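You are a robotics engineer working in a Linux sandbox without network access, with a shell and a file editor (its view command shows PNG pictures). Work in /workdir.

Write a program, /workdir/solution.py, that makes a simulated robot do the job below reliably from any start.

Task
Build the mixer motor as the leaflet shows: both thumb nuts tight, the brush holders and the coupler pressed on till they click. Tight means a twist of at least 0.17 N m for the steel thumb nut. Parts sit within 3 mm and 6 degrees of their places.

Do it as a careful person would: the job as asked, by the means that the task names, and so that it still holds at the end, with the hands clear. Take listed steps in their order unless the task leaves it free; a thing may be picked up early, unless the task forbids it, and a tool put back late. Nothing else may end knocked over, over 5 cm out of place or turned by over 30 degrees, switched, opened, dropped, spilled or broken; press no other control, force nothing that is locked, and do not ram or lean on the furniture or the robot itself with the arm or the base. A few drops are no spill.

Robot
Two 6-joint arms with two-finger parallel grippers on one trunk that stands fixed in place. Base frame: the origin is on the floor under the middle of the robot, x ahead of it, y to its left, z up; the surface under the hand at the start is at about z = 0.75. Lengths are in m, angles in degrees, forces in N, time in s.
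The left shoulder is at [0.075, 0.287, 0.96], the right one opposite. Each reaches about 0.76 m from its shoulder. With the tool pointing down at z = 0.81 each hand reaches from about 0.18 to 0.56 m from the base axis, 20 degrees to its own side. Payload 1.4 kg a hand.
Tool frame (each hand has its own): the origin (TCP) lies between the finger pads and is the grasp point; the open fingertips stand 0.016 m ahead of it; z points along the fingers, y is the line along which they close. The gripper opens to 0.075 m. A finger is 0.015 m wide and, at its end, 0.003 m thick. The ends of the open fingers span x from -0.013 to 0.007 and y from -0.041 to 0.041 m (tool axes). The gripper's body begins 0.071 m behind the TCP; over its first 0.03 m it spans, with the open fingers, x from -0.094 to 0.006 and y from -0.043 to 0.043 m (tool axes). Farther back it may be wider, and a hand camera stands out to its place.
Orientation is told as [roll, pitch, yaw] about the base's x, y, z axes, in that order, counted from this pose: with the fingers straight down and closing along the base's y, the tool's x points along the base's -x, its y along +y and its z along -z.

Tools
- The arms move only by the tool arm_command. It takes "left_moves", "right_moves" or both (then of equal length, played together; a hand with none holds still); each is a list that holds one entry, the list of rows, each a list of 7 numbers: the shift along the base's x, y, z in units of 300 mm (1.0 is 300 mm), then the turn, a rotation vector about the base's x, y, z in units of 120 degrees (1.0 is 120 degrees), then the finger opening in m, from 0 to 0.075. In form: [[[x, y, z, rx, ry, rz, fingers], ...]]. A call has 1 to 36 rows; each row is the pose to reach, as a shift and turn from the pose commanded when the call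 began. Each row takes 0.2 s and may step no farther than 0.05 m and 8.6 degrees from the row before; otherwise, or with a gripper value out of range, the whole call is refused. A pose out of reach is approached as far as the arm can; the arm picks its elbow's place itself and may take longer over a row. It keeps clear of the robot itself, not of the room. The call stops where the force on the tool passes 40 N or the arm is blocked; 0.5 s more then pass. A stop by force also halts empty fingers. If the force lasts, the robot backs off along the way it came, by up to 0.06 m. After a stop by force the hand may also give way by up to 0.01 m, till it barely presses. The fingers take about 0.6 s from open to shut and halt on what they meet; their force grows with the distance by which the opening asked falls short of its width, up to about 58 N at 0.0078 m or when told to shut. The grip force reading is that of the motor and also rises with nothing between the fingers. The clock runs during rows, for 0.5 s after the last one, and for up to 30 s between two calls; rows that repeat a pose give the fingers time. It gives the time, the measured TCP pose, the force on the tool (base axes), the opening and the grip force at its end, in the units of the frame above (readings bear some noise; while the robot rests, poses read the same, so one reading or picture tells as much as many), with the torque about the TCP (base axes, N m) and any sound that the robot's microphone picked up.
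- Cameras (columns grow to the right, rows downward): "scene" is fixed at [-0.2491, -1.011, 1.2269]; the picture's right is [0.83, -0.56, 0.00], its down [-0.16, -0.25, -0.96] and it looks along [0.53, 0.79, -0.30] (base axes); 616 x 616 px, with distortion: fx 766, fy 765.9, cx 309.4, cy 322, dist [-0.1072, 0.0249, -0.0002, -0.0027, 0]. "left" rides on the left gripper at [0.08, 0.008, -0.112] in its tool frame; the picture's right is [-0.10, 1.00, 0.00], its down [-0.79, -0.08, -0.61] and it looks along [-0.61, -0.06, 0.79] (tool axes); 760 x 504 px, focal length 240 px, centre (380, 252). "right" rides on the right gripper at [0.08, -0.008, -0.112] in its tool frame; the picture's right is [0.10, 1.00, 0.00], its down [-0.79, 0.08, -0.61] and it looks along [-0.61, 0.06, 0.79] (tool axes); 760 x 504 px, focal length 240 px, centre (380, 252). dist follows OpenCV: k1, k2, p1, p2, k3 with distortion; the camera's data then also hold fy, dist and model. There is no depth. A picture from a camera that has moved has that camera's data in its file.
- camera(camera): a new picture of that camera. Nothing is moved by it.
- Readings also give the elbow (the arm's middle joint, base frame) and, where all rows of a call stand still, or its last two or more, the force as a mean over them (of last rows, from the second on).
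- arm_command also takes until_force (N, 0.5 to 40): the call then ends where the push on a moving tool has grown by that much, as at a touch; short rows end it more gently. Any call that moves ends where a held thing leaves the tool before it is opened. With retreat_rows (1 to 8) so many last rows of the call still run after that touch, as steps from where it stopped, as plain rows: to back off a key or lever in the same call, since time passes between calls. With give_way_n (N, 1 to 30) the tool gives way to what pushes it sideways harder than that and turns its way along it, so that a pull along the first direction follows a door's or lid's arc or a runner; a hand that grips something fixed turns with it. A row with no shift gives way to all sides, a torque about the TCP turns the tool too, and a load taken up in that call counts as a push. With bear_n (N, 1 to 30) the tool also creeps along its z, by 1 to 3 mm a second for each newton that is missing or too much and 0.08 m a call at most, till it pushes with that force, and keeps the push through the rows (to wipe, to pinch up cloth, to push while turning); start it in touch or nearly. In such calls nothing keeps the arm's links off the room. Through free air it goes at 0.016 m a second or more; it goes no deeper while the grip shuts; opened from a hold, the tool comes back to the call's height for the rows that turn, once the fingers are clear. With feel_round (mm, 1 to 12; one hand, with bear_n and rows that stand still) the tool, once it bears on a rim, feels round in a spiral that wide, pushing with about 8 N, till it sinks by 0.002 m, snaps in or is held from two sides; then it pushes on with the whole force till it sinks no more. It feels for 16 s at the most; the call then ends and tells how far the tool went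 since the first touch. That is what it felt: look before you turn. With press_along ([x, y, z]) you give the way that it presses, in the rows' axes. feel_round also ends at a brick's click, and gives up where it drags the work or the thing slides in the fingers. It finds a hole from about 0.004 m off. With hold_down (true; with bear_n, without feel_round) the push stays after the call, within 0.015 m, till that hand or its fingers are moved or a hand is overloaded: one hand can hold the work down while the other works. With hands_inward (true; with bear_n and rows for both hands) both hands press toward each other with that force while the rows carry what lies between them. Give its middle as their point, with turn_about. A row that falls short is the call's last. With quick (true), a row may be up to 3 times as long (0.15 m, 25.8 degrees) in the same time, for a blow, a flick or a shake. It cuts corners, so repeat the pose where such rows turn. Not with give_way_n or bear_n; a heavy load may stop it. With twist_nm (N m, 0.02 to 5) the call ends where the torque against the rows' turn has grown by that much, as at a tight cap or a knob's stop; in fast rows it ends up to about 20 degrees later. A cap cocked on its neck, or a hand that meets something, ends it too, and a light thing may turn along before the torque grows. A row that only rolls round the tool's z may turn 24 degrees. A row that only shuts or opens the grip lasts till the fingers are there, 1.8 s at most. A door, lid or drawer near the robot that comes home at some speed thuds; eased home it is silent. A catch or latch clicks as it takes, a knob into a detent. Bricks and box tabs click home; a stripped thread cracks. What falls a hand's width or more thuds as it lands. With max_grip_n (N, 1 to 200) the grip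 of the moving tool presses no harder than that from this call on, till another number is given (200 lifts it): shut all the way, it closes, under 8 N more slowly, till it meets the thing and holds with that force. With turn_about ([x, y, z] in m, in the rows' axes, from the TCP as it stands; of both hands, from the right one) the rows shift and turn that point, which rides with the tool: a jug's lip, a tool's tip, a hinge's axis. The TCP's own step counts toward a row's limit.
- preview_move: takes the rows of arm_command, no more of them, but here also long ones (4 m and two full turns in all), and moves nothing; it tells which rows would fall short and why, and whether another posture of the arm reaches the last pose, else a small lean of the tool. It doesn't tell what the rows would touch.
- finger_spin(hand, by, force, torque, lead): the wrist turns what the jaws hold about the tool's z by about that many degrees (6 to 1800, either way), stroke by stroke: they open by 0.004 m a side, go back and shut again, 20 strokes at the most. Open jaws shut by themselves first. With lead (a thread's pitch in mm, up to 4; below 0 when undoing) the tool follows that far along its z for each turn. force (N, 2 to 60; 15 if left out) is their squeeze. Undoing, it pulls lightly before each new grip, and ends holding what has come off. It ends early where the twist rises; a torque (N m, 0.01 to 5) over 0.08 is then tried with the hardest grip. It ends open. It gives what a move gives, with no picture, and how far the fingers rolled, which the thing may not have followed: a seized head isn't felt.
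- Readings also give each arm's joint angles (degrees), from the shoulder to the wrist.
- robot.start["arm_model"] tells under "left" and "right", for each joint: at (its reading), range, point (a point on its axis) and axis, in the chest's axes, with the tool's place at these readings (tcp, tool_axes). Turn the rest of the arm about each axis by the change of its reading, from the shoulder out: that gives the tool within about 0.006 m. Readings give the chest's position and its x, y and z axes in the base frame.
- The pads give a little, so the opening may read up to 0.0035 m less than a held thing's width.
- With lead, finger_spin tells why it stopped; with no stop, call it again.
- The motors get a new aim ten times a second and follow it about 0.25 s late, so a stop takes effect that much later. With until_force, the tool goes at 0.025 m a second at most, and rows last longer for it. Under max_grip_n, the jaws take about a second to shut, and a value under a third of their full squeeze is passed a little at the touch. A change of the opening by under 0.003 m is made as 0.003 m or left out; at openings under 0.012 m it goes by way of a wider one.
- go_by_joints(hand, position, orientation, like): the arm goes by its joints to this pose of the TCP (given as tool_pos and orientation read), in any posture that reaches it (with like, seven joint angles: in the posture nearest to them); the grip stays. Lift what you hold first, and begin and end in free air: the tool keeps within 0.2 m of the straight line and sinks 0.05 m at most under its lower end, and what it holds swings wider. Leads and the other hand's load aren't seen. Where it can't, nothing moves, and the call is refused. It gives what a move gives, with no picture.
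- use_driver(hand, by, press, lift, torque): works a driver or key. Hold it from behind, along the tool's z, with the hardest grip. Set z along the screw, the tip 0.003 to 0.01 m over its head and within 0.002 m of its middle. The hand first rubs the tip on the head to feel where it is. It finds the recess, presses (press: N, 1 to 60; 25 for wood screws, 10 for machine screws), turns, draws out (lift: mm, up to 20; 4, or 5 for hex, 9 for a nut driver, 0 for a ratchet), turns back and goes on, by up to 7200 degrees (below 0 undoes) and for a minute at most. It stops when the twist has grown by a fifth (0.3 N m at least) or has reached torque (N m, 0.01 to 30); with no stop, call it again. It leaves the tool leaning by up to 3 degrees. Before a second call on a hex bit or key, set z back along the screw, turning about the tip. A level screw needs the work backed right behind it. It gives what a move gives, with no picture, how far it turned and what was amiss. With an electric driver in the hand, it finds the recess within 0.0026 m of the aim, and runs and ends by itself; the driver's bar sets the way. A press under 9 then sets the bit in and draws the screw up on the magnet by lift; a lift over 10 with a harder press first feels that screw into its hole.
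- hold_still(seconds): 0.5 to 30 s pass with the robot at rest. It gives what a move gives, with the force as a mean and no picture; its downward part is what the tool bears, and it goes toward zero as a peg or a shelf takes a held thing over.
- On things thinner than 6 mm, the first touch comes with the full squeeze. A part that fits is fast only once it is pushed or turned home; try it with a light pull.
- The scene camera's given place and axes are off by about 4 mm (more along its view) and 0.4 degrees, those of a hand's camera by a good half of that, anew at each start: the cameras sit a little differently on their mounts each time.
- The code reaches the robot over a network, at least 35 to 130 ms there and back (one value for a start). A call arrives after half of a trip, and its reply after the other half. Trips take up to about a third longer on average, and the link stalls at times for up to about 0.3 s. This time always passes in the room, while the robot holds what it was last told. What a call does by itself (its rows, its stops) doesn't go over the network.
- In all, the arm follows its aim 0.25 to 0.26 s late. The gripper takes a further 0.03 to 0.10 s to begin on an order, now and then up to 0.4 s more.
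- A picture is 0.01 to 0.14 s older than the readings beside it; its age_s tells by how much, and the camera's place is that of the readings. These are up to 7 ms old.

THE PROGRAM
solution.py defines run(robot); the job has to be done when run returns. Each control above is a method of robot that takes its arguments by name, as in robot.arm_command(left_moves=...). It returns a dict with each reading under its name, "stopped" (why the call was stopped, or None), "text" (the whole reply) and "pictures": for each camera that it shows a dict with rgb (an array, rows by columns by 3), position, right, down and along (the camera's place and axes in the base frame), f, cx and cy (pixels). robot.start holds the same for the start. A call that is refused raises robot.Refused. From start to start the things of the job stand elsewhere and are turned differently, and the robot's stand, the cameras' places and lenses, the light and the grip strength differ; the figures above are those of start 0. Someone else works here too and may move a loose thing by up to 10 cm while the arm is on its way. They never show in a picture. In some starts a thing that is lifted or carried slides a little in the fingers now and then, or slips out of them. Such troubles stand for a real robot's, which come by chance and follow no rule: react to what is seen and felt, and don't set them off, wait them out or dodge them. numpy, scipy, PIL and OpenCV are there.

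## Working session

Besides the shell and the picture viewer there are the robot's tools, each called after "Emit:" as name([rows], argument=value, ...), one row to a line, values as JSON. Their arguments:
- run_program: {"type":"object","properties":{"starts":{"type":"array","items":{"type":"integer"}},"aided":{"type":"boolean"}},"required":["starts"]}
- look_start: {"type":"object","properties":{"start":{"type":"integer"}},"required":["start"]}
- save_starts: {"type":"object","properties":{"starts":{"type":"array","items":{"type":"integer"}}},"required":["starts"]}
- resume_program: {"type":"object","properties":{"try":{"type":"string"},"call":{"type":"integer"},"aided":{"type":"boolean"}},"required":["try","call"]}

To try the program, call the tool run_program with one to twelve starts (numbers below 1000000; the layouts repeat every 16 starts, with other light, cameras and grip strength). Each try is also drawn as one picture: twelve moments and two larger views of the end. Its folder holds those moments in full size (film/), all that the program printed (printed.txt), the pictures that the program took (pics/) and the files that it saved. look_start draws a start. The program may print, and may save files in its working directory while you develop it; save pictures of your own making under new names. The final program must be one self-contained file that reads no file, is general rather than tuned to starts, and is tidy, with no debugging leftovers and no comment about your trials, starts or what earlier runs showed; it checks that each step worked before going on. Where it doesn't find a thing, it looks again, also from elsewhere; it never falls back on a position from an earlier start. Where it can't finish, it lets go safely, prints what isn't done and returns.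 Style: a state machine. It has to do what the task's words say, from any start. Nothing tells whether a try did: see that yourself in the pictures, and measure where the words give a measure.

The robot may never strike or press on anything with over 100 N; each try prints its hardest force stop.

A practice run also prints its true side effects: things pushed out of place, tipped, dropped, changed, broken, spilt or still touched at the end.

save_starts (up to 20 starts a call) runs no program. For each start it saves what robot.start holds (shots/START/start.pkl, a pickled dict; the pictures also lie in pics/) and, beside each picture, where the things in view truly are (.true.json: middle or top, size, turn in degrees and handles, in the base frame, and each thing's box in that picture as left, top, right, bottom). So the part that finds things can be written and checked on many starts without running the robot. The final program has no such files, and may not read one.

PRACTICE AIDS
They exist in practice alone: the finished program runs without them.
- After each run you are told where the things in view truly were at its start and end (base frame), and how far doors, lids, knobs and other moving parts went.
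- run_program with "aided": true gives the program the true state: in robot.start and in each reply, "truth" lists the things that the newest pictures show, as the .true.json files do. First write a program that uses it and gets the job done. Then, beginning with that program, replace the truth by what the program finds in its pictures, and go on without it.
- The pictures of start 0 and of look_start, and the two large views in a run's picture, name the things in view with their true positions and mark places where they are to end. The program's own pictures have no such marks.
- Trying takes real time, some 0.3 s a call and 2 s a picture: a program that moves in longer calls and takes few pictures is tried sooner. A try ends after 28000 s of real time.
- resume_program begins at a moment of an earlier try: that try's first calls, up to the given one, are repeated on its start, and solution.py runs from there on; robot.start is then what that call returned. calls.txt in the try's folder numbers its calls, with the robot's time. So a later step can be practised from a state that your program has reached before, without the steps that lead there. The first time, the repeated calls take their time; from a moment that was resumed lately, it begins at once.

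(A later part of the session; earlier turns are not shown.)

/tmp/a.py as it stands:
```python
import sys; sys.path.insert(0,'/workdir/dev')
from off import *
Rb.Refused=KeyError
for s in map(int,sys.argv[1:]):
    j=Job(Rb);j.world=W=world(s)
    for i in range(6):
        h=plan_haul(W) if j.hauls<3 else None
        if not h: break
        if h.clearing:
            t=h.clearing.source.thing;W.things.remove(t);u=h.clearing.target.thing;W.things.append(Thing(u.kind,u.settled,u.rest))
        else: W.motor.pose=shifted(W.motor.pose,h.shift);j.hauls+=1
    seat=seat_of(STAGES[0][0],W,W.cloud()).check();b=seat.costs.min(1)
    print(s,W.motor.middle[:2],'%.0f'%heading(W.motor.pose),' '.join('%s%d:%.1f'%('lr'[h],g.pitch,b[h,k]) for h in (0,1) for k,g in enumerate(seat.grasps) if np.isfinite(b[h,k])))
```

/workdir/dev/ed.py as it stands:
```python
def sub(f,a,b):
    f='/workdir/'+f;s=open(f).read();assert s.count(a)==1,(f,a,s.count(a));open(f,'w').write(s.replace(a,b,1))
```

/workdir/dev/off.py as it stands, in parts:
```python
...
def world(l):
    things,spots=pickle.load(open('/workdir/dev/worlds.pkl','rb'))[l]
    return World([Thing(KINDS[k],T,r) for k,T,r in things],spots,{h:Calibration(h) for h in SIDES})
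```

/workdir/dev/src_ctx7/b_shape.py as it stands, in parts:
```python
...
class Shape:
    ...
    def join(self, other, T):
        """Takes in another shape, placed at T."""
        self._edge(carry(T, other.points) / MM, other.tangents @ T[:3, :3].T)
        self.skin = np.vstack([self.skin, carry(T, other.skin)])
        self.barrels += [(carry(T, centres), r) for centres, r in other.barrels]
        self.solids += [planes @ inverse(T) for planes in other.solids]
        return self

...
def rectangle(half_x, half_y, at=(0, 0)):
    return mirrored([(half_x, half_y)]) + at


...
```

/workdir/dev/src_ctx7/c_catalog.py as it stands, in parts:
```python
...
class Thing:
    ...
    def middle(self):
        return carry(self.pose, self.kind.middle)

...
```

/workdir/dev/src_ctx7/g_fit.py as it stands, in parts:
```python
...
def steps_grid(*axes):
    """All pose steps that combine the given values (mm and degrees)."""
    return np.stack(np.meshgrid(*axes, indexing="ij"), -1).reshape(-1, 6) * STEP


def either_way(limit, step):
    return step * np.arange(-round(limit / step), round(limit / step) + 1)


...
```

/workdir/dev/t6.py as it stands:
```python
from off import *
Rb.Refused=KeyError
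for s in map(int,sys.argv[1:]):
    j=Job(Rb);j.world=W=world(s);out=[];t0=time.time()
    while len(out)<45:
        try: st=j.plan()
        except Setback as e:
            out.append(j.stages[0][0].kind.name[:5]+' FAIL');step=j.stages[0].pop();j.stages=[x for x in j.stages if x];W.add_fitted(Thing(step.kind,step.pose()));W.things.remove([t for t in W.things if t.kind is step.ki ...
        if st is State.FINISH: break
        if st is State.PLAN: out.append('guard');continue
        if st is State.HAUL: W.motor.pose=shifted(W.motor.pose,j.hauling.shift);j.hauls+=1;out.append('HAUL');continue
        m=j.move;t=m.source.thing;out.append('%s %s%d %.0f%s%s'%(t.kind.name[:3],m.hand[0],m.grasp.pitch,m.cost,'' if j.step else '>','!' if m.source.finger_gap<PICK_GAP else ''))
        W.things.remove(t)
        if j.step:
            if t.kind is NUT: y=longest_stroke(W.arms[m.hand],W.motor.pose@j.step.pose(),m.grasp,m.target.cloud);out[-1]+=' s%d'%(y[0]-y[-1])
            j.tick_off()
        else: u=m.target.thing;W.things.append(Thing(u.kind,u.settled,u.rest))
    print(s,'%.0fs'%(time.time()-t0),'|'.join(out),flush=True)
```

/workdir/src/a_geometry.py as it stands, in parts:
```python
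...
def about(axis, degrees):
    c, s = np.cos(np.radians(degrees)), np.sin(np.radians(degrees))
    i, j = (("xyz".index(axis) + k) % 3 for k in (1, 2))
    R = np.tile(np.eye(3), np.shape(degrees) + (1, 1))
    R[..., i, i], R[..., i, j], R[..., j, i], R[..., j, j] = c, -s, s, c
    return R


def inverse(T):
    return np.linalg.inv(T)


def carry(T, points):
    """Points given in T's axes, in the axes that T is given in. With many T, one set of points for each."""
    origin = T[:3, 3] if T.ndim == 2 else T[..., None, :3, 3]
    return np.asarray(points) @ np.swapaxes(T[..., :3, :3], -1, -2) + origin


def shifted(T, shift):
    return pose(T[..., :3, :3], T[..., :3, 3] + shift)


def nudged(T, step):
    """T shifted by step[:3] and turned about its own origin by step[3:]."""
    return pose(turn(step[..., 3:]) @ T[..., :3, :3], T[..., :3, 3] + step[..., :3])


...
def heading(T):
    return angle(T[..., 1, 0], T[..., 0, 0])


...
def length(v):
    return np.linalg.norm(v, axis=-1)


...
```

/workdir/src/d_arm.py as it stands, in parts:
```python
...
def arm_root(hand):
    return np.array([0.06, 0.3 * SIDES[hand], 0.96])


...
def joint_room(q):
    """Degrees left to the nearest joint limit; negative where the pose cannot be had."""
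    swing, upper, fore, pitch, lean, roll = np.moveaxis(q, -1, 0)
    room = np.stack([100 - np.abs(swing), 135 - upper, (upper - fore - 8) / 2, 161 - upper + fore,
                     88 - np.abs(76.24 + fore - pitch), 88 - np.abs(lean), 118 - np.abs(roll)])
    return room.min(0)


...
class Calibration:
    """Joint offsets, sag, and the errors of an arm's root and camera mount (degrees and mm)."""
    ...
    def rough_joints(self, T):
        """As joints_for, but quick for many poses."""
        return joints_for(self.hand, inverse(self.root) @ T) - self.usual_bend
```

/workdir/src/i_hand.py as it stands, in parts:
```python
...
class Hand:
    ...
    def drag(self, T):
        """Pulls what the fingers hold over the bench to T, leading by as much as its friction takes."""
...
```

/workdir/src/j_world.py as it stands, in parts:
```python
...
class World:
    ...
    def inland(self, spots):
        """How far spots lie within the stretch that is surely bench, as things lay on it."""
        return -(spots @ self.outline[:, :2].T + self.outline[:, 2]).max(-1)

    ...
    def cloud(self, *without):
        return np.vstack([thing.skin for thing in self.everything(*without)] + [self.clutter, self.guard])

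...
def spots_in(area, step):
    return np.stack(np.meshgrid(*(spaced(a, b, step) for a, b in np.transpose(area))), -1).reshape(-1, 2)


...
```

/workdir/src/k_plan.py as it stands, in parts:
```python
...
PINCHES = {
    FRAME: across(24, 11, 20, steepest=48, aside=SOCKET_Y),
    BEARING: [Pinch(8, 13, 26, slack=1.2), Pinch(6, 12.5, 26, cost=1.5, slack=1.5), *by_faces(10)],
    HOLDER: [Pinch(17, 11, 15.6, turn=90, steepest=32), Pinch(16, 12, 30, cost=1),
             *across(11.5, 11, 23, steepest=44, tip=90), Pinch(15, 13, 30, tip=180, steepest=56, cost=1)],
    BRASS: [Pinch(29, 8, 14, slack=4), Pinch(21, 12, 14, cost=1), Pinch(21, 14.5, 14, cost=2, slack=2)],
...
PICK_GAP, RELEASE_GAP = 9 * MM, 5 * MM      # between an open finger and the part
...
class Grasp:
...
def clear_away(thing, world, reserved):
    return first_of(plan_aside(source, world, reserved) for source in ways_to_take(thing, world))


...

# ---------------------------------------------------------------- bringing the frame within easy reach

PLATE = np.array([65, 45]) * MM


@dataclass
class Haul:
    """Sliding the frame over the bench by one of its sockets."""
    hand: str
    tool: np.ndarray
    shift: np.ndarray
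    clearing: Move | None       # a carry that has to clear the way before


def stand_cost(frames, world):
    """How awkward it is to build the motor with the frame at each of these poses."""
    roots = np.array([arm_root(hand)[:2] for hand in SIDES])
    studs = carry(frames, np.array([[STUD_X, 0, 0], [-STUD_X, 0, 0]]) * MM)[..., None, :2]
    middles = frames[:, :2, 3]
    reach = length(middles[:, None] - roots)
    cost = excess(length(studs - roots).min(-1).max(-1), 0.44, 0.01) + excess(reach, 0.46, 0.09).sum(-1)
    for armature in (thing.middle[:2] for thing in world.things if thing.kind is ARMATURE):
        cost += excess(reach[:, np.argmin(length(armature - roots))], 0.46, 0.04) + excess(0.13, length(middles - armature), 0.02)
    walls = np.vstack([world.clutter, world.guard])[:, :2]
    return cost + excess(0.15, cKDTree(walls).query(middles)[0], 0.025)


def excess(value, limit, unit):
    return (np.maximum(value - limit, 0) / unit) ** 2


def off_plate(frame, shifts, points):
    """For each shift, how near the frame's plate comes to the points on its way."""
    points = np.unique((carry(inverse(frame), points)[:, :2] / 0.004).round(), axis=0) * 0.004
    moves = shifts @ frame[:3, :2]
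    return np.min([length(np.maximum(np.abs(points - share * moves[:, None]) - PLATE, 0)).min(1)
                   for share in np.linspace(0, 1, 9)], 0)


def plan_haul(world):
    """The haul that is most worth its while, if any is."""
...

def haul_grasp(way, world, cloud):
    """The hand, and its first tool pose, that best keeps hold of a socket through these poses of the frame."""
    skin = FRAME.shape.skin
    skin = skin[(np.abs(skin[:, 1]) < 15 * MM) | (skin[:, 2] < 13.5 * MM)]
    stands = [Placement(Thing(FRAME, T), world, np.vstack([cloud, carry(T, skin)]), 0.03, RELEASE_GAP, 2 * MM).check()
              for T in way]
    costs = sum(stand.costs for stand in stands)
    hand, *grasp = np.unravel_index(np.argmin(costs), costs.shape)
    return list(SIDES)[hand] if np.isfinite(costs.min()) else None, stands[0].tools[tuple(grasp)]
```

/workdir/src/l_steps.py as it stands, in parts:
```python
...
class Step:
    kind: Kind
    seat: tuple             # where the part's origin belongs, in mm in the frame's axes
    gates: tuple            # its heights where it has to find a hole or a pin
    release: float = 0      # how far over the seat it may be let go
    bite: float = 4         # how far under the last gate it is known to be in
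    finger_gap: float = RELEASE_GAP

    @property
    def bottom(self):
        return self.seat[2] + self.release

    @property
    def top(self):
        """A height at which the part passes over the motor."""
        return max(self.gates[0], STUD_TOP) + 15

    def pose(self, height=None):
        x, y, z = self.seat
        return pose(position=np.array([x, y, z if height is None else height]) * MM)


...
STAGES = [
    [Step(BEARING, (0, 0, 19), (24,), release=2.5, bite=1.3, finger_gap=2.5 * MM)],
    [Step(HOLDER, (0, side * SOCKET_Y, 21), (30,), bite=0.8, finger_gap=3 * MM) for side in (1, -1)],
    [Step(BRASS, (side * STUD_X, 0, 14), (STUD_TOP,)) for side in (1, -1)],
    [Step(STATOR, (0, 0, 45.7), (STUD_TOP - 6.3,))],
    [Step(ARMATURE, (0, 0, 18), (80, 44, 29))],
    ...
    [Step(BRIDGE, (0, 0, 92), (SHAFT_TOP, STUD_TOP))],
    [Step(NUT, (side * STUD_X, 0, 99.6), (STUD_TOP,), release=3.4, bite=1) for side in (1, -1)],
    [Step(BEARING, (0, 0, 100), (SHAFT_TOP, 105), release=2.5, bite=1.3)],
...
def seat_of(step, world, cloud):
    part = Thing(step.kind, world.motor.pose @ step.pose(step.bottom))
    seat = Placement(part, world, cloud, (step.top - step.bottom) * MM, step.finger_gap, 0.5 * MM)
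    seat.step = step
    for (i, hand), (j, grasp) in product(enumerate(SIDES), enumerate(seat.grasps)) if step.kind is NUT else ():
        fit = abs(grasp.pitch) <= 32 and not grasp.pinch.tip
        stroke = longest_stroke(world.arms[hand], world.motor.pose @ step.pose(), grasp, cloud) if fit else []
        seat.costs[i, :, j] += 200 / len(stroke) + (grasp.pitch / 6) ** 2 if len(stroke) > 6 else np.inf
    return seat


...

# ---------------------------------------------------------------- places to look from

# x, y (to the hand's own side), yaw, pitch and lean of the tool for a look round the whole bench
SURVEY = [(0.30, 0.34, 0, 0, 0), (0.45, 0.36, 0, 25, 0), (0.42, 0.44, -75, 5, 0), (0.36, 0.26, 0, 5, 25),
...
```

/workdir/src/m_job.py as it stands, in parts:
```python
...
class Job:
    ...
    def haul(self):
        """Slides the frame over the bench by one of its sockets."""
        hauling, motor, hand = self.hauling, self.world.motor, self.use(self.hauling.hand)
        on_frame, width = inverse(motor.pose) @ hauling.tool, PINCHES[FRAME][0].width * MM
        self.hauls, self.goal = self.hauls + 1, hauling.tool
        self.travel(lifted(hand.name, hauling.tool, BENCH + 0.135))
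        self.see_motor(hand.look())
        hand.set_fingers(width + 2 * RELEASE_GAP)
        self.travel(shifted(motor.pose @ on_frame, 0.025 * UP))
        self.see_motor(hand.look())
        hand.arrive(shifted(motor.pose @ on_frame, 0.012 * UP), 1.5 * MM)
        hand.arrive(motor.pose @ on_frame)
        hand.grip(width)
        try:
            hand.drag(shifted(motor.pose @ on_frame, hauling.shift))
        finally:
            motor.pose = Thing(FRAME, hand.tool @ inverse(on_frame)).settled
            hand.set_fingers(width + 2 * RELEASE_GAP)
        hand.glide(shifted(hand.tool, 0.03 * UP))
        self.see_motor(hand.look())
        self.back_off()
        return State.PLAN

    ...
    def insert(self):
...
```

```bash
cd /workdir; cat src/e_view.py; sed -n 1,123p src/b_shape.py
```

```text
# ---------------------------------------------------------------- pictures

TONE_SCALE = 8000.0
TONES = (np.log(np.arange(256) + 30.0) * TONE_SCALE).astype(np.uint16)
VIEW_SLACK = np.array([0.4, 0.45, 0.3, 0.06, 0.06, 0.12])       # mm and degrees that a calibration leaves open


class View:
    """A picture of a hand camera, with the place that it was taken from."""

    def __init__(self, picture, calibration, joints, opening):
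        self.rgb = np.ascontiguousarray(picture["rgb"], np.uint8)
        self.focal, self.centre = picture["f"], np.array([picture["cx"], picture["cy"]]) - 0.5
        self.hand, self.joints, self.opening = calibration.hand, joints, opening
        self.mount = calibration.mount
        self.camera = calibration.tool_at(joints) @ self.mount

    @property
    def eye(self):
        return self.camera[:3, 3]

    @property
    def tool(self):
        return self.camera @ inverse(self.mount)

    def local(self, points):
        return (points - self.eye) @ self.camera[:3, :3]

    def project(self, points):
        local = self.local(points)
        return self.focal * local[..., :2] / np.maximum(local[..., 2:], 0.005) + self.centre

    def slopes(self, points):
        """How the pixels of points move when these are shifted: [point, pixel axis, base axis]."""
        local = self.local(points)
        depth = np.maximum(local[:, 2], 0.005)[:, None, None]
        axes = self.camera[:3, :3].T
        return self.focal * (axes[:2] - local[:, :2, None] / depth * axes[2]) / depth

    def rays(self, pixels):
        return np.c_[(pixels - self.centre) / self.focal, np.ones(len(pixels))] @ self.camera[:3, :3].T

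    def covers(self, points):
        pixels = self.project(points)
        size = np.array(self.rgb.shape[1::-1])
        return (self.local(points)[..., 2] > 0.02) & (pixels > 3).all(-1) & (pixels < size - 4).all(-1)

    def sees(self, points):
        """In the picture and beside the gripper."""
        seen = self.covers(points)
        pixels = self.project(points[seen]).astype(int)
        seen[seen] = self.open_field[pixels[:, 1], pixels[:, 0]] > 0
        return seen

    def behind(self, points, things):
        """Which points the gripper or one of the things hides."""
        to_tool = inverse(self.tool)
        out = hidden(self.mount[:3, 3], carry(to_tool, points), gripper_solids(round(self.opening / MM)), -1.0 * MM)
        for thing in things:
            to_thing = inverse(thing.pose)
            out |= hidden(carry(to_thing, self.eye), carry(to_thing, points), thing.kind.shape.solids, -0.3 * MM)
        return out

    @cached_property
    def open_field(self):
        mask = np.full(self.rgb.shape[:2], 255, np.uint8)
        for piece in gripper_pieces(self.opening):
            corners = self.project(carry(self.tool, np.maximum(piece, [-1, -1, -0.15])))
            cv2.fillConvexPoly(mask, cv2.convexHull(corners.round().astype(np.int32)), 0)
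        return cv2.erode(mask, np.ones((15, 15), np.uint8))

    @cached_property
    def tones(self):
        return cv2.GaussianBlur(TONES[self.rgb], (0, 0), 0.6)

    @cached_property
    def edgels(self):
        """Pixel, normal (as an angle) and weight of every point on an edge."""
        gx, gy = (cv2.Scharr(self.tones, cv2.CV_32F, *d, scale=1 / 16 / TONE_SCALE) for d in ((1, 0), (0, 1)))
        total = np.ones((1, 3), np.float32) / 3
        xx, yy, xy = (cv2.transform(term, total) for term in (gx * gx, gy * gy, gx * gy))
        strength = np.sqrt(np.hypot(xx - yy, 2 * xy))
        floor = max(0.03, 3 * np.median(strength[::5, ::5]))
        rows, columns = np.nonzero(strength[1:-1, 1:-1] > floor)
        at = rows + 1, columns + 1
        normal = 0.5 * np.arctan2(2 * xy[at], xx[at] - yy[at])
        pixels, across = np.c_[at[1], at[0]].astype(np.float32), np.c_[np.cos(normal), np.sin(normal)]
        before, here, after = sample(strength, pixels - across), strength[at], sample(strength, pixels + across)
        ridge = (here > before) & (here >= after)
        pixels += across * (0.5 * (before - after) / np.minimum(before + after - 2 * here, -1e-6))[:, None]
        weight = here ** 2 / (here ** 2 + (2 * floor) ** 2)
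        return pixels[ridge], normal[ridge], weight[ridge]

    @cached_property
    def edge_field(self):
        """Per pixel, the edges near it as a vector at twice their normal's angle."""
        return gather(*self.edgels, self.rgb.shape[:2], 1.0)

    def colours(self, points):
        return sample(self.rgb, self.project(points)).astype(float)


def sample(image, pixels):
    flat = pixels.reshape(-1, 2).astype(np.float32)
    padded = np.zeros((-(-(len(flat) + 1) // 256) * 256, 2), np.float32)
    padded[:len(flat)] = flat
    values = cv2.remap(image, padded.reshape(-1, 256, 2), None, cv2.INTER_LINEAR, borderMode=cv2.BORDER_REPLICATE)
    return values.reshape((-1,) + image.shape[2:])[:len(flat)].reshape(pixels.shape[:-1] + image.shape[2:])


def gather(spots, normal, weight, size, blur):
    """Edge points as a field of doubled-angle vectors; a clear line gives length 1."""
    corner = np.floor(spots).astype(int)
    keep = (corner >= 0).all(1) & (corner < np.array(size[::-1]) - 1).all(1)
    corner, share, normal, weight = corner[keep], (spots - corner)[keep], normal[keep], weight[keep]
    index = (corner[:, 1] * size[1] + corner[:, 0])[:, None] + [0, 1, size[1], size[1] + 1]
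    shares = (np.c_[1 - share[:, 1], share[:, 1]][:, :, None] * np.c_[1 - share[:, 0], share[:, 0]][:, None]).reshape(-1, 4)
    field = np.dstack([np.bincount(index.ravel(), (shares * (weight * wave(2 * normal))[:, None]).ravel(),
                                   size[0] * size[1]).reshape(size) for wave in (np.cos, np.sin)])
    return cv2.GaussianBlur(field.astype(np.float32), (0, 0), blur) * float(np.sqrt(2 * np.pi * (blur ** 2 + 1 / 6)))


# ---------------------------------------------------------------- shapes

class Shape:
    """Edges, solids and colour marks of a thing. Built in mm, kept in m."""

    def __init__(self, spacing=2.0):
        self.spacing = spacing
        self.points, self.tangents, self.skin = np.zeros((3, 0, 3))
        self.barrels, self.solids, self.colour, self.marks = [], [], None, None

    def _edge(self, points, tangents):
        self.points = np.vstack([self.points, points * MM])
        self.tangents = np.vstack([self.tangents, tangents])
        return self

    def line(self, a, b):
        a, b = np.array(a, float), np.array(b, float)
        n = max(1, round(length(b - a) / self.spacing))
        return self._edge(a + (b - a) * (np.arange(n)[:, None] + 0.5) / n, np.tile(unit(b - a), (n, 1)))

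    def loop(self, corners, *heights):
        for z in heights:
            for a, b in zip(corners, np.roll(corners, -1, 0)):
                self.line([*a, z], [*b, z])
        return self

    def posts(self, corners, z0, z1):
        for corner in corners:
            self.line([*corner, z0], [*corner, z1])
        return self

    def circle(self, r, *heights, at=(0, 0), arc=(0, 360)):
        span = arc[1] - arc[0]
        n = max(round(12 * span / 360), round(np.radians(span) * r / self.spacing))
        a = np.radians(arc[0] + span * (np.arange(n) + 0.5) / n)
        for z in heights:
            self._edge(np.c_[at[0] + r * np.cos(a), at[1] + r * np.sin(a), np.full(n, z)],
                       np.c_[-np.sin(a), np.cos(a), np.zeros(n)])
        return self

    def prism(self, corners, z0, z1):
        """A convex solid: it hides what lies behind it and is in the gripper's way."""
        self.solids.append(half_spaces(np.array([[*c, z] for c in corners for z in (z0, z1)]) * MM))
        middle = np.mean(corners, 0)
        rim = np.vstack([spaced(a, b, 7)[:-1] for a, b in zip(corners, np.roll(corners, -1, 0))])
        rings = int(length(rim - middle).min() / 9) + 1
        lid = np.vstack([middle + (rim - middle) * k / rings for k in range(1, rings + 1)])
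        layers = [np.c_[rim, np.full(len(rim), z)] for z in spaced(z0, z1, 8)[:-1]] + [np.c_[lid, np.full(len(lid), z1)]]
        self.skin = np.vstack([self.skin] + [layer * MM for layer in layers])
        return self

    def barrel(self, r, z0, z1, at=(0, 0)):
        """An upright cylinder; its two outline edges depend on the view."""
        heights = spaced(z0, z1, min(self.spacing, (z1 - z0) / 3))[1:-1]
        self.barrels.append((np.array([[*at, z] for z in heights]) * MM, r * MM))
        return self.prism(ring(r, 6 if r < 5 else 12, at), z0, z1)

    def rim(self, r, z):
        """A thin round wall's top: it is in the gripper's way, but hides nothing."""
        self.skin = np.vstack([self.skin, np.insert(ring(r, 32), 2, z, axis=1) * MM])
        return self

    def paint(self, colour, corners, *heights):
        self.colour, self.marks = np.array(colour), np.array([[*c, z] for c in corners for z in heights]) * MM
        return self

    def join(self, other, T):
        """Takes in another shape, placed at T."""
        self._edge(carry(T, other.points) / MM, other.tangents @ T[:3, :3].T)
        self.skin = np.vstack([self.skin, carry(T, other.skin)])
        self.barrels += [(carry(T, centres), r) for centres, r in other.barrels]
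        self.solids += [planes @ inverse(T) for planes in other.solids]
        return self

    def outline(self, eye):
        """Edge points and tangents that show from eye, in the shape's own axes."""
        points, tangents = [self.points], [self.tangents]
        for centres, r in self.barrels:
            axis = unit(centres[-1] - centres[0])
            across = np.cross(axis, eye - centres[0])
            c = r / max(length(across), r)
            for side in (1, -1):
                points.append(centres + r * (c * np.cross(unit(across), axis) + side * np.sqrt(1 - c * c) * unit(across)))
                tangents.append(np.tile(axis, (len(centres), 1)))
        points, tangents = np.vstack(points), np.vstack(tangents)
        shown = ~hidden(eye, points, self.solids)
        return points[shown], tangents[shown]


def spaced(a, b, step):
    """Even steps from a to b, both included."""
    return np.linspace(a, b, int(np.ceil(np.linalg.norm(np.subtract(b, a)) / step)) + 1)


def ring(r, n, at=(0, 0)):
    a = np.arange(n) * 2 * np.pi / n
    return np.c_[at[0] + r * np.cos(a), at[1] + r * np.sin(a)]


def rectangle(half_x, half_y, at=(0, 0)):
    return mirrored([(half_x, half_y)]) + at


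def mirrored(quarter):
    """A polygon from the corners of its first quadrant."""
    q = np.array(quarter, float)
    return np.vstack([q, q[::-1] * [-1, 1], -q, q[::-1] * [1, -1]])


def hidden(eye, points, solids, skin=0.6 * MM):
    """Which points lie behind one of the convex solids (shrunk by skin), seen from eye."""
    out = np.zeros(len(points), bool)
    for planes in solids:
        start = planes[:, :3] @ eye + planes[:, 3] + skin
        slope = (points - eye) @ planes[:, :3].T
        slope[np.abs(slope) < 1e-9] = 1e-9
        cut = -start / slope
        enter = np.where(slope < 0, cut, 0).max(1)
        leave = np.where(slope > 0, cut, 1).min(1)
        out |= enter < np.minimum(leave, 1)
    return out
```

```bash
cd /workdir; cat > /tmp/c.py <<'E'
import sys; sys.path.insert(0,'/workdir/dev')
from off import *
arms={h:Calibration(h) for h in SIDES}
st=STAGES[0][0]
for rise in (0.03,0.1):
  print('rise',rise,'best joint room; rows heading, cols (x,y)')
  P=[(x,y) for x in (.30,.34,.38,.42) for y in (0,.05,.1,.2)]
  print('   ',' '.join('%2.0f/%2.0f'%(x*100,y*100) for x,y in P))
  for h in range(0,180,15):
    row=[]
    for x,y in P:
        F=pose(about('z',h),[x,y,.75]);best=-99
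        for pitch,yaws in ((-12,[90]),(-16,[85,90,95]),(-24,[80,90,100])):
            g=Grasp(PINCHES[BEARING][0],pitch);yaws=np.r_[yaws,np.add(yaws,180)]
            T=F@st.pose(21.5)@pose(about('z',yaws))@g.tool
            for a in arms.values():
                best=max(best,np.minimum(joint_room(a.rough_joints(T)),joint_room(a.rough_joints(shifted(T,rise*UP)))+1.5).max())
        row.append(best)
    print('%3d'%h,' '.join('%5.0f'%r for r in row))
for s in range(16):
    W=world(s);print(s,W.motor.middle[:2],'%.0f'%(heading(W.motor.pose)%180),end=' | ')
E
python3 /tmp/c.py; python3 /tmp/a.py 0 1 2 3 4 5 6 7 8 9 10 11 12 13 14 15 | cut -c1-170
```

```text
rise 0.03 best joint room; rows heading, cols (x,y)
    30/ 0 30/ 5 30/10 30/20 34/ 0 34/ 5 34/10 34/20 38/ 0 38/ 5 38/10 38/20 42/ 0 42/ 5 42/10 42/20
  0    21    29    35    44    17    26    32    42    10    21    28    41    10    17    25    40
 15    26    26    32    41    22    22    28    38    24    18    24    34    27    21    17    30
 30    34    28    30    38    35    31    26    35    31    26    20    30    26    21    14    25
 45    39    33    29    37    36    29    24    33    32    26    20    28    27    19     9    21
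 60    37    33    29    36    34    30    25    31    30    26    21    26    26    22    17    19
 75    31    29    30    36    26    29    25    31    21    24    19    25    16    20    14    18
 90    25    30    33    37    18    24    28    32     8    16    21    26    -2     3    12    19
105    31    34    36    38    26    28    31    34    21    21    25    28    16    11    17    21
120    37    39    41    41    34    38    36    37    30    33    30    32    26    28    23    25
135    39    42    45    45    36    40    42    41    32    36    39    36    27    32    35    30
150    34    42    44    47    35    39    44    45    31    36    40    44    26    31    35    40
165    26    33    39    47    22    31    37    47    24    31    39    44    27    32    34    40
rise 0.1 best joint room; rows heading, cols (x,y)
    30/ 0 30/ 5 30/10 30/20 34/ 0 34/ 5 34/10 34/20 38/ 0 38/ 5 38/10 38/20 42/ 0 42/ 5 42/10 42/20
  0     8    16    21    37     4    13    21    35     7    15    23    33    10    17    25    32
 15    18    13    18    26    21    15    15    26    24    18    13    25    25    21    13    25
 30    32    28    22    24    29    25    21    21    28    24    18    17    22    18    10    12
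 45    31    27    24    22    30    26    21    19    26    21    15    14    25    13    -3     8
 60    30    29    21    21    31    25    21    18    26    22    17    13    23    18    11     6
 75    31    26    26    21    26    27    21    17    21    24    16    12    16    20    12     5
 90    15    18    21    22     9    12    15    18     3     7    10    13    -2     2     6     6
105    31    28    24    24    26    22    18    20    21    16    12    15    16    11     5     8
120    30    34    35    27    31    30    33    23    26    30    28    18    23    28    23    12
135    31    34    35    37    30    33    33    36    26    29    33    30    25    25    28    26
150    32    32    35    36    29    33    33    36    28    28    33    36    22    28    29    32
165    18    26    35    36    21    29    34    36    24    31    30    36    25    25    30    32
0 [0.49 0.05] 84 | 1 [ 0.53 -0.02] 167 | 2 [0.41 0.04] 84 | 3 [ 0.46 -0.03] 96 | 4 [ 0.5 -0.1] 89 | 5 [0.56 0.12] 1 | 6 [0.6  0.04] 94 | 7 [ 0.37 -0.06] 41 | 8 [0.46 0.09] 179 | 9 [ 0.52 -0.  ] 180 | 10 [ 0.52 -0.04] 85 | 11 [ 0.5  -0.04] 82 | 12 [0.52 0.03] 27 | 13 [0.42 0.1 ] 84 | 14 [0.49 0.08] 29 | 15 [ 0.28 -0.2 ] 45 | 0 [0.38 0.05] 84 l-8:2.9
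1 [ 0.42 -0.07] 167 
2 [0.41 0.04] 84 
3 [ 0.4  -0.02] 96 
4 [ 0.41 -0.09] 89 r-8:3.5
5 [0.44 0.12] 1 l-24:2.7 l-20:2.4 l-16:2.2 l-12:2.2 l-8:2.1
6 [ 0.42 -0.01] 94 
7 [ 0.37 -0.06] 41 r-24:2.6 r-20:2.3 r-16:2.0 r-12:1.7 r-8:1.9
8 [0.38 0.04] -1 l-12:3.2 l-8:2.3
9 [0.39 0.05] 180 l-12:3.2 l-8:2.3
10 [ 0.43 -0.12] 85 
11 [0.41 0.  ] 82 
12 [0.41 0.04] 27 r-24:2.7 r-20:2.3 r-16:2.0 r-12:1.8 r-8:2.0
13 [0.4  0.07] 84 
14 [0.41 0.08] 29 r-24:2.8 r-20:2.6 r-16:2.6 r-12:3.0
15 [ 0.28 -0.2 ] 45 r-24:2.6 r-20:2.3 r-16:1.9 r-12:1.7 r-8:1.9
```

```bash
cd /workdir; cat src/a_geometry.py | sed -n 1,92p | grep -v '^$' | head -80; cat dev/ed.py dev/sum.py; python3 dev/sum.py 028 | cut -c1-260 | head -70
```

```text
import re
from copy import copy
from dataclasses import dataclass, replace
from enum import Enum, auto
from functools import cached_property, lru_cache
from itertools import cycle, product
import cv2
import numpy as np
from scipy import sparse
from scipy.sparse.csgraph import connected_components
from scipy.spatial import ConvexHull, cKDTree
from scipy.spatial.transform import Rotation
MM = 1e-3
UP = np.array([0.0, 0.0, 1.0])
BENCH = 0.75
STEP = np.array([MM, MM, MM, np.radians(1), np.radians(1), np.radians(1)])      # a pose step in mm and degrees
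# ---------------------------------------------------------------- geometry
def pose(rotation=np.eye(3), position=(0, 0, 0)):
    T = np.zeros(np.broadcast_shapes(np.shape(rotation)[:-2], np.shape(position)[:-1]) + (4, 4))
    T[..., :3, :3], T[..., :3, 3], T[..., 3, 3] = rotation, position, 1
    return T
def turn(vector):
    return Rotation.from_rotvec(vector).as_matrix()
def turn_vector(rotation):
    return Rotation.from_matrix(rotation).as_rotvec()
def about(axis, degrees):
    c, s = np.cos(np.radians(degrees)), np.sin(np.radians(degrees))
    i, j = (("xyz".index(axis) + k) % 3 for k in (1, 2))
    R = np.tile(np.eye(3), np.shape(degrees) + (1, 1))
    R[..., i, i], R[..., i, j], R[..., j, i], R[..., j, j] = c, -s, s, c
    return R
def inverse(T):
    return np.linalg.inv(T)
def carry(T, points):
    """Points given in T's axes, in the axes that T is given in. With many T, one set of points for each."""
    origin = T[:3, 3] if T.ndim == 2 else T[..., None, :3, 3]
    return np.asarray(points) @ np.swapaxes(T[..., :3, :3], -1, -2) + origin
def shifted(T, shift):
    return pose(T[..., :3, :3], T[..., :3, 3] + shift)
def nudged(T, step):
    """T shifted by step[:3] and turned about its own origin by step[3:]."""
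    return pose(turn(step[..., 3:]) @ T[..., :3, :3], T[..., :3, 3] + step[..., :3])
def gap(A, B):
    """The step that nudges A to B."""
    turning = turn_vector(B[..., :3, :3] @ np.swapaxes(A[..., :3, :3], -1, -2))
    return np.concatenate([B[..., :3, 3] - A[..., :3, 3], turning], -1)
def heading(T):
    return angle(T[..., 1, 0], T[..., 0, 0])
def angle(y, x):
    return np.degrees(np.arctan2(y, x))
def wrap(degrees, period=360):
    return (degrees + period / 2) % period - period / 2
def length(v):
    return np.linalg.norm(v, axis=-1)
def unit(v):
    return v / np.maximum(length(v), 1e-12)[..., None]
def half_spaces(points):
    """Rows [n, d] of the convex hull of points: n.p + d < 0 inside."""
    return np.unique(ConvexHull(points).equations.round(7), axis=0)
def sub(f,a,b):
    f='/workdir/'+f;s=open(f).read();assert s.count(a)==1,(f,a,s.count(a));open(f,'w').write(s.replace(a,b,1))
import sys,glob,re
for d in sorted(glob.glob('/workdir/runs/%s_start*'%sys.argv[1]),key=lambda d:int(d.split('start')[-1])):
    L=open(d+'/out.txt').read().split('\n');st=[l for l in L if l.startswith('==')];print('#####',d.split('/')[-1],st[-1][:50])
    cur='';oor=0
    for l in L:
        if l.startswith('=='):
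            cur=l.split()[1]
            oor=0
            if ' PICK ' in l: part=' '.join(l.split()[6:]).split(' cost')[0]
        elif re.search(r'Setback|UPDATE|  truth \[|Traceback|Error|Not done|is built|could not',l): 'truth []' in l or print('  ',cur,re.sub(r'stopped in row.*left the tool.*','SLIP',l)[:250], '<'+part+'>' if 'Setback' in l and 'part' in dir() else '')
        elif 'out of reach' in l:
            if not oor: print('  ',l[:180])
            oor+=1
        elif 'arm_command' in l and 'torque grew' not in l and 'left the tool' not in l and not re.search(r'heard: (snap|click)',l): print('  ',l[:200])
##### 028_start40 == #950 FINISH t=1433 real=1591 cpu=147 
   #130 Setback in INSERT: the bearing does not go in <bearing left pitch 0 pinch 0>
   #166 Setback in INSERT: the bearing does not go in <bearing left pitch 0 pinch 0>
   #246 Setback in RELEASE: the motor is not where it was <bearing right pitch 8 pinch 0>
      #251 arm_command {} None ['heard: thud']
   #250    #261 UPDATE lost [('armature', array([ 0.38, -0.11,  0.81]))] found [] missing ['armature', 'bearing'] 
   #250       truth [('motor frame', [0.404, -0.344, 0.804], 0), ('ball bearing', [0.399, -0.343, 0.779], 30), ('armature', [0.371, -0.198, 0.768], 90)] 
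   #250    #310 UPDATE lost [] found [] missing ['armature', 'bearing'] 
   #250       truth [('armature', [0.371, -0.198, 0.768], 90)] 
   #310 Setback in CHECK: the bearing is not on the motor <bearing right pitch 8 pinch 0>
   #320    #330 UPDATE lost [] found [] missing ['armature', 'bearing'] 
   #320       truth [('armature', [0.371, -0.198, 0.768], 90)] 
   #320    #380 UPDATE lost [] found [] missing ['armature', 'bearing'] 
   #320       truth [('armature', [0.371, -0.198, 0.768], 90)] 
   #388 Setback in INSERT: the bearing does not go in <bearing right pitch -8 pinch 0>
   #423    #447 UPDATE lost [('thumb nut', array([0.46, 0.2 , 0.76]))] found [] missing ['armature', 'bearing', 'bearing', 'thumb nut'] 
   #423       truth [('armature', [0.371, -0.198, 0.768], 90), ('steel thumb nut', [0.458, 0.201, 0.757], 0)] 
   #448 Setback in INSERT: the bearing does not go in <bearing right pitch -8 pinch 0>
   #483    #507 UPDATE lost [('blue pillar', array([0.27, 0.08, 0.76]))] found [] missing ['armature', 'bearing', 'bearing', 'thumb nut', 'blue pillar'] 
   #483       truth [('short blue pillar', [0.273, 0.083, 0.76], 0), ('armature', [0.371, -0.198, 0.768], 90), ('brush holder', [0.343, 0.32, 0.758], 90), ('steel thumb nut', [0.458, 0.201, 0.757], 0)] 
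   #528 Setback in INSERT: the bearing does not go in <bearing right pitch 24 pinch 0>
   #562    #586 UPDATE lost [('bridge', array([0.38, 0.24, 0.76]))] found [('thumb nut', array([0.38, 0.24, 0.76]), (0, 0))] missing ['bridge', 'armature', 'bearing', 'bearing', 'blue pillar'] 
   #562       truth [('short blue pillar', [0.273, 0.083, 0.76], 0), ('armature', [0.375, -0.199, 0.767], 90), ('brush holder', [0.343, 0.32, 0.758], 90), ('steel thumb nut', [0.458, 0.201, 0.757], 0)] 
   #587 Setback in INSERT: the bearing does not go in <bearing right pitch 24 pinch 0>
   #621    #645 UPDATE lost [] found [] missing ['bridge', 'armature', 'bearing', 'bearing', 'blue pillar'] 
   #621       truth [('short blue pillar', [0.273, 0.083, 0.76], 0), ('armature', [0.375, -0.199, 0.767], 90), ('brush holder', [0.343, 0.32, 0.758], 90), ('steel thumb nut', [0.458, 0.201, 0.757], 0)] 
   #646 Setback in INSERT: the bearing does not go in <bearing right pitch 24 pinch 0>
   #680    #704 UPDATE lost [] found [] missing ['bridge', 'armature', 'bearing', 'bearing', 'blue pillar'] 
   #680       truth [('short blue pillar', [0.273, 0.083, 0.76], 0), ('armature', [0.375, -0.199, 0.767], 90), ('brush holder', [0.343, 0.32, 0.758], 90), ('steel thumb nut', [0.458, 0.201, 0.757], 0)] 
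   #722 Setback in INSERT: the bearing does not go in <bearing right pitch -8 pinch 0>
   #756    #780 UPDATE lost [] found [] missing ['bridge', 'armature', 'bearing', 'bearing', 'blue pillar'] 
   #756       truth [('short blue pillar', [0.273, 0.083, 0.76], 0), ('armature', [0.375, -0.199, 0.767], 90), ('brush holder', [0.343, 0.32, 0.758], 90), ('steel thumb nut', [0.458, 0.201, 0.757], 0)] 
   #781 Setback in INSERT: the bearing does not go in <bearing right pitch -8 pinch 0>
   #815    #839 UPDATE lost [] found [] missing ['bridge', 'armature', 'bearing', 'bearing', 'blue pillar'] 
   #815       truth [('short blue pillar', [0.273, 0.083, 0.76], 0), ('armature', [0.375, -0.199, 0.767], 90), ('steel thumb nut', [0.458, 0.201, 0.757], 0)] 
   #840 Setback in INSERT: the bearing does not go in <bearing right pitch -8 pinch 0>
   #874    #898 UPDATE lost [] found [] missing ['bridge', 'armature', 'bearing', 'bearing', 'blue pillar'] 
   #874       truth [('short blue pillar', [0.273, 0.083, 0.76], 0), ('armature', [0.375, -0.199, 0.767], 90), ('steel thumb nut', [0.458, 0.201, 0.757], 0)] 
   #917 Setback in INSERT: the bearing does not go in <bearing right pitch 24 pinch 0>
   #950 Not done: bearing, brush holder, brush holder, brass pillar, brass pillar, stator, armature, blue pillar, blue pillar, bridge, thumb nut, thumb nut, bearing, fan, coupler 
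##### 028_start41 == #813 FINISH t=1414 real=1616 cpu=78 
   #52 Setback in PICK: the brush holder is not where it was <brush holder left pitch 0 pinch 3>
   #55    #65 UPDATE lost [] found [('brush holder', array([0.54, 0.15, 0.76]), (90, 7.9))] missing [] 
   #276 Setback in RELEASE: the motor is not where it was <stator left pitch 0 pinch 0>
   #280    #290 UPDATE lost [] found [] missing ['stator'] 
   #382 Setback in BRING: the left hand was stopped: SLIP <bridge left pitch 0 pinch 0>
   #383    #393 UPDATE lost [] found [('bridge', array([0.53, 0.27, 0.76]), (0, 0))] missing [] 
   #414 Setback in RELEASE: the motor is not where it was <bridge left pitch 0 pinch 0>
   #418    #428 UPDATE lost [] found [] missing ['bridge'] 
   #468 Setback in BRING: the left hand was stopped: SLIP <thumb nut left pitch 0 pinch 0>
   #470    #481 UPDATE lost [] found [('thumb nut', array([ 0.33, -0.06,  0.76]), (0, 0))] missing [] 
   #575 Setback in PICK: the thumb nut is not where it was <thumb nut right pitch 0 pinch 0>
   #578    #588 UPDATE lost [] found [('thumb nut', array([ 0.6 , -0.24,  0.76]), (0, 0))] missing [] 
   #606 Setback in PICK: the right hand was stopped: SLIP <thumb nut right pitch 0 pinch 0>
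   #614    #624 UPDATE lost [] found [('thumb nut', array([ 0.38, -0.22,  0.76]), (0, 0))] missing [] 
   #813 The motor is built. 
##### 028_start42 == #885 FINISH t=1543 real=1697 cpu=80 
   #132 Setback in INSERT: the bearing does not go in <bearing right pitch 0 pinch 0>
   #182 Setback in INSERT: the bearing does not go in <bearing right pitch 0 pinch 0>
   #433 Setback in INSERT: the stator does not go in <stator left pitch 32 pinch 0>
   #479 Setback in RELEASE: the motor is not where it was <stator left pitch 32 pinch 0>
   #483    #495 UPDATE lost [] found [] missing ['stator'] 
   #885 The motor is built. 
##### 028_start43 == #846 FINISH t=1476 real=1909 cpu=82 
   #138 Setback in INSERT: the bearing does not go in <bearing right pitch 8 pinch 0>
   #173 Setback in INSERT: the bearing does not go in <bearing right pitch 8 pinch 0>
      #832 arm_command {} None ['left hand out of reach, approached as far as the arm can: row 6 (row 6: joint 4 at its end (1 is at the shoulder); short by 0.006 m and 0.0 degrees)']
      #847 arm_command {} None ['left hand out of reach, approached as far as the arm can: row 1 (row 1: joint 4 at its end (1 is at the shoulder); short by 0.008 m and 0.0 degrees)']
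   #846 The motor is built. 
##### 028_start44 == #894 FINISH t=1554 real=1752 cpu=77 
```

```bash
cd /workdir; cp -r src dev/src_ctx8; cat > /tmp/e1.py <<'E'
import sys; sys.path.insert(0,'/workdir/dev')
from ed import sub
s=open('/workdir/src/k_plan.py').read()
i=s.index('\n\n# ---------------------------------------------------------------- bringing the frame within easy reach')
open('/workdir/src/k_plan.py','w').write(s[:i])
t=open('/workdir/src/l_steps.py').read()
j=t.index('\n\n# ---------------------------------------------------------------- places to look from')
haul='''

# ---------------------------------------------------------------- bringing the frame within easy reach

PLATE = np.array([65, 45]) * MM
HAULS = steps_grid(either_way(270, 15), either_way(270, 15), [0], [0], [0], [0, -24, 24])


@dataclass
class Haul:
    """Sliding the frame over the bench by one of its sockets."""
    hand: str
    tool: np.ndarray
    goal: np.ndarray            # the frame's pose after it
    clearing: Move | None       # a carry that has to clear the way before


def stand_cost(frames, world):
    """How awkward it is to build the motor with the frame at each of these poses."""
    roots = np.array([arm_root(hand)[:2] for hand in SIDES])
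    studs = carry(frames, np.array([[STUD_X, 0, 0], [-STUD_X, 0, 0]]) * MM)[..., None, :2]
    middles = frames[:, :2, 3]
    reach = length(middles[:, None] - roots)
    cost = excess(length(studs - roots).min(-1).max(-1), 0.44, 0.01) + excess(reach, 0.46, 0.09).sum(-1)
    cost += excess(16, room_for_first_bearing(frames, world), 3)
    for armature in (thing.middle[:2] for thing in world.things if thing.kind is ARMATURE):
        cost += excess(reach[:, np.argmin(length(armature - roots))], 0.46, 0.04) + excess(0.13, length(middles - armature), 0.02)
    walls = np.vstack([world.clutter, world.guard])[:, :2]
    return cost + excess(0.15, cKDTree(walls).query(middles)[0], 0.025)


def excess(value, limit, unit):
    return (np.maximum(value - limit, 0) / unit) ** 2


def room_for_first_bearing(frames, world):
    """The joint room of the better hand. The fingers only fit between the sockets, and leaning away from the studs."""
    step = STAGES[0][0]
    grasp = Grasp(PINCHES[step.kind][0], step.pitch)
    tools = frames @ np.array([step.pose(height) @ pose(about("z", [[90], [-90]])) for height in (step.bottom, step.top)])
    return np.max([joint_room(arm.rough_joints(tools @ grasp.tool)).min(0) for arm in world.arms.values()], (0, 1))


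def off_plate(frames, points):
    """For each pose of the frame, how near its plate is to the points."""
    points = np.unique((points * [1, 1, 0] / 0.004).round(), axis=0) * 0.004
    return length(np.maximum(np.abs(carry(inverse(frames), points)[..., :2]) - PLATE, 0)).min(-1)


def plan_haul(world):
    """The haul that is most worth its while, if any is."""
    frame = world.motor.pose
    corners = carry(nudged(frame, HAULS), np.c_[rectangle(*PLATE), np.zeros(4)])[..., :2]
    hauls = HAULS[(world.inland(corners).min(1) > -0.005) & (length(HAULS[:, :3]) < 0.28)]
    staying = stand_cost(frame[None], world)[0]
    cost = stand_cost(nudged(frame, hauls), world) + 3 + hauls[:, 5] ** 2 + 10 * length(hauls[:, :3])
    ways = [nudged(frame, share * hauls[cost < staying]) for share in np.linspace(0, 1, 9)] if cost.min() < staying else []
    cost, blocks = cost[cost < staying], {}
    for thing in world.things if ways else ():
        blocks[thing] = np.min([off_plate(way, thing.skin) for way in ways], 0) < (0.012 if thing.kind is BOARD else 0.02)
        cost[blocks[thing]] += np.inf if thing.kind in (BOARD, ARMATURE) else 1 + (thing.kind.radius / 0.025) ** 2
    for _ in range(30):
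        if not (cost < staying).any():
            return None
        best = np.argmin(cost)
        cost[best] = np.inf
        blockers = [thing for thing in world.things if blocks[thing][best]]
        way = np.array([frames[best] for frames in ways[::2]])
        hand, tool = haul_grasp(way, world, world.cloud(world.motor, *blockers))
        if hand is None:
            continue
        swept = carry(way, np.insert(spots_in([-PLATE, PLATE], 0.015), 2, 0, axis=1))[..., :2].reshape(-1, 2)
        largest = max(blockers, key=lambda thing: thing.kind.radius, default=None)
        clearing = largest and clear_away(largest, world, [swept])
        if clearing or not largest:
            return Haul(hand, tool, way[-1], clearing)
        cost[blocks[largest]] = np.inf
    return None


'''+s[s.index('def haul_grasp'):].rstrip('\n')+'\n'
open('/workdir/src/l_steps.py','w').write(t[:j]+haul+t[j:])
sub('src/l_steps.py',"    finger_gap: float = RELEASE_GAP\n","    finger_gap: float = RELEASE_GAP\n    pitch: float | None = None      # the tool's best pitch, where that matters\n")
sub('src/l_steps.py',"release=2.5, bite=1.3, finger_gap=2.5 * MM)],\n    [Step(HOLDER","release=2.5, bite=1.3, finger_gap=2.5 * MM, pitch=-16)],\n    [Step(HOLDER")
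sub('src/l_steps.py',"release=3.4, bite=1) for","release=3.4, bite=1, pitch=0) for")
sub('src/l_steps.py',"    seat.step = step\n","    seat.step = step\n    if step.pitch is not None:\n        seat.costs += [((grasp.pitch - step.pitch) / 6) ** 2 for grasp in seat.grasps]\n")
sub('src/l_steps.py',"200 / len(stroke) + (grasp.pitch / 6) ** 2 if","200 / len(stroke) if")
sub('src/m_job.py',"hand.drag(shifted(motor.pose @ on_frame, hauling.shift))","hand.drag(hauling.goal @ on_frame)")
sub('dev/t6.py',"W.motor.pose=shifted(W.motor.pose,j.hauling.shift);j.hauls+=1;out.append('HAUL')","out.append('HAUL %s %s %d>%d'%(j.hauling.hand[0],j.hauling.goal[:2,3],heading(W.motor.pose),heading(j.hauling.goal)));W.motor.pose=j.hauling.goal;j.hauls+=1")
E
python3 /tmp/e1.py; (python3 dev/t6.py 0 1 2 3 4 5 6 7 > /tmp/o1 2>&1 & python3 dev/t6.py 8 9 10 11 12 13 14 15 > /tmp/o2 2>&1; wait); cat /tmp/o1 /tmp/o2
```

```text
0 22s bea l0 0>|bra r0 0>|HAUL l [0.4  0.05] 83>59|bea r-12 3|bru r-44 13>|bru l4 1|bru r-44 13>|bru r-4 1|bra r0 1|bra l-12 1|sta l0 0|arm r20 1|blu r0 1|blu r20 2|bri l0 0|thu l0 8 s150|thu r0 13>|thu l0 9 s132|bea l0 1|fan l4 0|cou l24 3
1 37s bra r0 0>|blu r0 0>|HAUL r [ 0.41 -0.08] 166>-169|bea l0 6>|bea r-16 2|bru r20 18>|bru l56 12>|bru r0 1|bru r16 18>|bru r56 13>|bru r0 1|bra r0 1|bra r24 2|sta l24 3|arm r12 0|blu r4 1|blu r0 1|bri l-16 3|thu r4 6 s210|thu r0 15 s72|bea l20 3|fan r4 0|cou l-12 3
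2 42s blu r0 0>|HAUL l [0.36 0.05] 83>59|bea r-16 2|bru r-44 13>|bru r0 1|bru r-12 17>|bru r56 12>|bru l0 1|bra l0 1|bra l0 1|sta l-4 1|arm l-12 1|blu r0 1|blu r16 1|bri l0 0|thu l0 8 s150|thu l0 9 s132|bea l0 1|fan l0 0|cou l0 1
3 34s sta r0 0>|HAUL r [ 0.4  -0.03] 95>119|bea l-16 2|bru r0 16>|bru r56 12>|bru l0 1|bru l8 17>|bru r56 12>|bru r8 1|bra r4 1|bra r-4 1|sta r0 0|arm r12 0|blu r4 1|blu l20 2|bri l12 0|thu r0 8 s150|thu r0 9 s132|bea r0 1|fan l12 0|cou l12 1
4 21s sta r0 0>|bru l0 0>|HAUL r [ 0.41 -0.08] 88>112|bea l-16 3|bru l56 12>|bru r4 1|bru r24 19>|bru l56 12>|bru r8 1|bra r4 1|bra r24 2|sta r0 0|arm r12 0|blu r0 1|blu r20 2|bri l24 2|thu r0 8 s150|thu r0 9 s132|bea l-16 3|fan l20 1|cou l32 3
5 23s HAUL l [0.44 0.12] 1>1|bea l-16 3|bru r-40 15>|bru l0 1|bru l-24 20>|bru l-44 13>|bru l-4 1|bra l0 1|bra r36 4|sta l0 0|arm l32 3|blu l0 1|blu r0 5>|blu l0 1|bri l4 0|thu r16 11>|thu l4 6 s204|thu r32 21>|thu l-4 15 s78|bea l40 10>|bea l0 1|fan l16 1|cou l-8 1
6 26s thu l0 0>|bri l0 0>|bra l-16 1>|bra l0 0>|HAUL l [ 0.44 -0.05] 94>118|bea l-16 3|bru r-8 17>|bru l56 12>|bru r8 1|bru r-16 18>|bru l56 13>|bru r12 2|bra l-4 1|bra l28 3|sta l20 2|arm r16 1|blu r4 1|blu r28 3|bri l20 2|thu r4 8 s150|thu l0 12>|thu r0 8 s138|bea l-12 3|fan l24 1|cou l20 2
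7 47s bea r-16 5|bru r-44 12>|bru r0 1|bru r0 17>|bru l56 12>|bru r0 1|bra r0 1|bra r4 1|sta l0 1|arm r8 0|blu r0 1|blu r-4 1|bri r-12 6>|bri r4 0|thu r0 5 s222|thu r4 14>|thu l8 10 s144|bea l12 2|fan r0 0|cou l12 1
8 35s blu l0 0>|HAUL l [0.38 0.11] 0>-24|bea l-16 2|bru l0 16>|bru l56 12>|bru l0 1|bru r4 16>|bru r56 12>|bru l0 1|bra l0 1|bra l-4 1|sta l0 0|arm l20 1|blu l0 1|blu l-4 1|bri l0 0|thu l0 5 s222|thu r0 22>|thu l20 18 s204|bea l0 1|fan l0 0|cou l0 1
9 24s bru l0 0>|blu r0 0>|HAUL r [0.4  0.06] 179>-156|bea r-16 2|bru l56 13>|bru l4 1|bru l-44 13>|bru l8 1|bra r8 1|bra r24 2|sta l0 0|arm r24 1|blu l0 1|blu r24 2|bri l4 0|thu r0 11>|thu l0 7 s174|thu r20 16>|thu l0 11 s108|bea l0 1|fan l4 0|cou l-12 2
10 30s bri l0 0>|bru l90 1>|bea r0 0>|bra r0 0>|HAUL l [0.4  0.02] 84>60|bea r-16 2|bru r-44 13>|bru r0 1|bru r0 16>|bru r56 12>|bru l8 1|bra r4 1|bra r20 2|sta l0 0|arm r16 1|blu r24 2|blu r32 4|bri l-4 0|thu r0 12>|thu l0 8 s150|thu r0 13>|thu l0 9 s132|bea r-8 2|fan l20 1|cou l0 1
11 32s bru l0 0>|bea r0 0>|bea r0 0>|HAUL l [0.4  0.02] 81>57|bea r-16 2|bru r-44 13>|bru r0 1|bru r-44 14>|bru r8 2|bra r4 1|bra l4 1|sta l0 0|arm r16 1|blu r0 1|blu r16 1|bri l8 0|thu l0 8 s150|thu r16 14>|thu l0 9 s132|bea l0 1|fan l-4 0|cou l0 1
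12 29s bea r0 0>|thu r0 0>|bra l0 0>|HAUL l [0.4  0.02] 27>51|bea r-16 2|bru r56 12>|bru r0 1|bru r-8 17>|bru r56 12>|bru l8 1|bra r4 1|bra r16 1|sta l0 0|arm r16 1|blu r-4 1|blu r16 1|bri l0 0|thu l0 8 s144|thu r0 13>|thu l0 9 s138|bea l0 1|fan l8 0|cou l0 1
13 33s bea r0 0>|HAUL l [0.36 0.07] 84>60|bea r-16 2|bru r56 12>|bru l0 1|bru r-44 13>|bru r0 1|bra l0 1|bra l-4 1|sta l-20 2|arm l12 0|blu l0 1|blu r20 2|bri l0 0|thu l0 8 s150|thu r4 12>|thu l0 8 s138|bea l0 1|fan l0 0|cou l-12 2
14 35s bru r4 0>|bra l0 0>|HAUL l [0.4  0.03] 29>53|bea l0 6>|bea r-16 2|bru r4 16>|bru r56 12>|bru l8 1|bru r-56 22>|bru l-44 13>|bru l8 1|bra l0 1|bra r4 1|sta l0 0|arm r20 1|blu r-4 1|blu r20 2|bri l0 0|thu l0 8 s144|thu r0 12>|thu l0 8 s138|bea l0 1|fan l8 0|cou l-24 4
15 45s bea l0 6>|bea r-16 2|bru l0 16>|bru l56 12>|bru r0 1|bru l0 16>|bru l56 12>|bru r8 1|bra r0 1|bra r0 1|sta l4 4>|sta r0 0|arm r0 0|blu r0 1|blu r20 2|bri l0 4>|bri r0 0|thu r0 6 s210|thu l24 20>|thu r0 14 s78|bea l24 5|fan l32 3|cou l28 3
```

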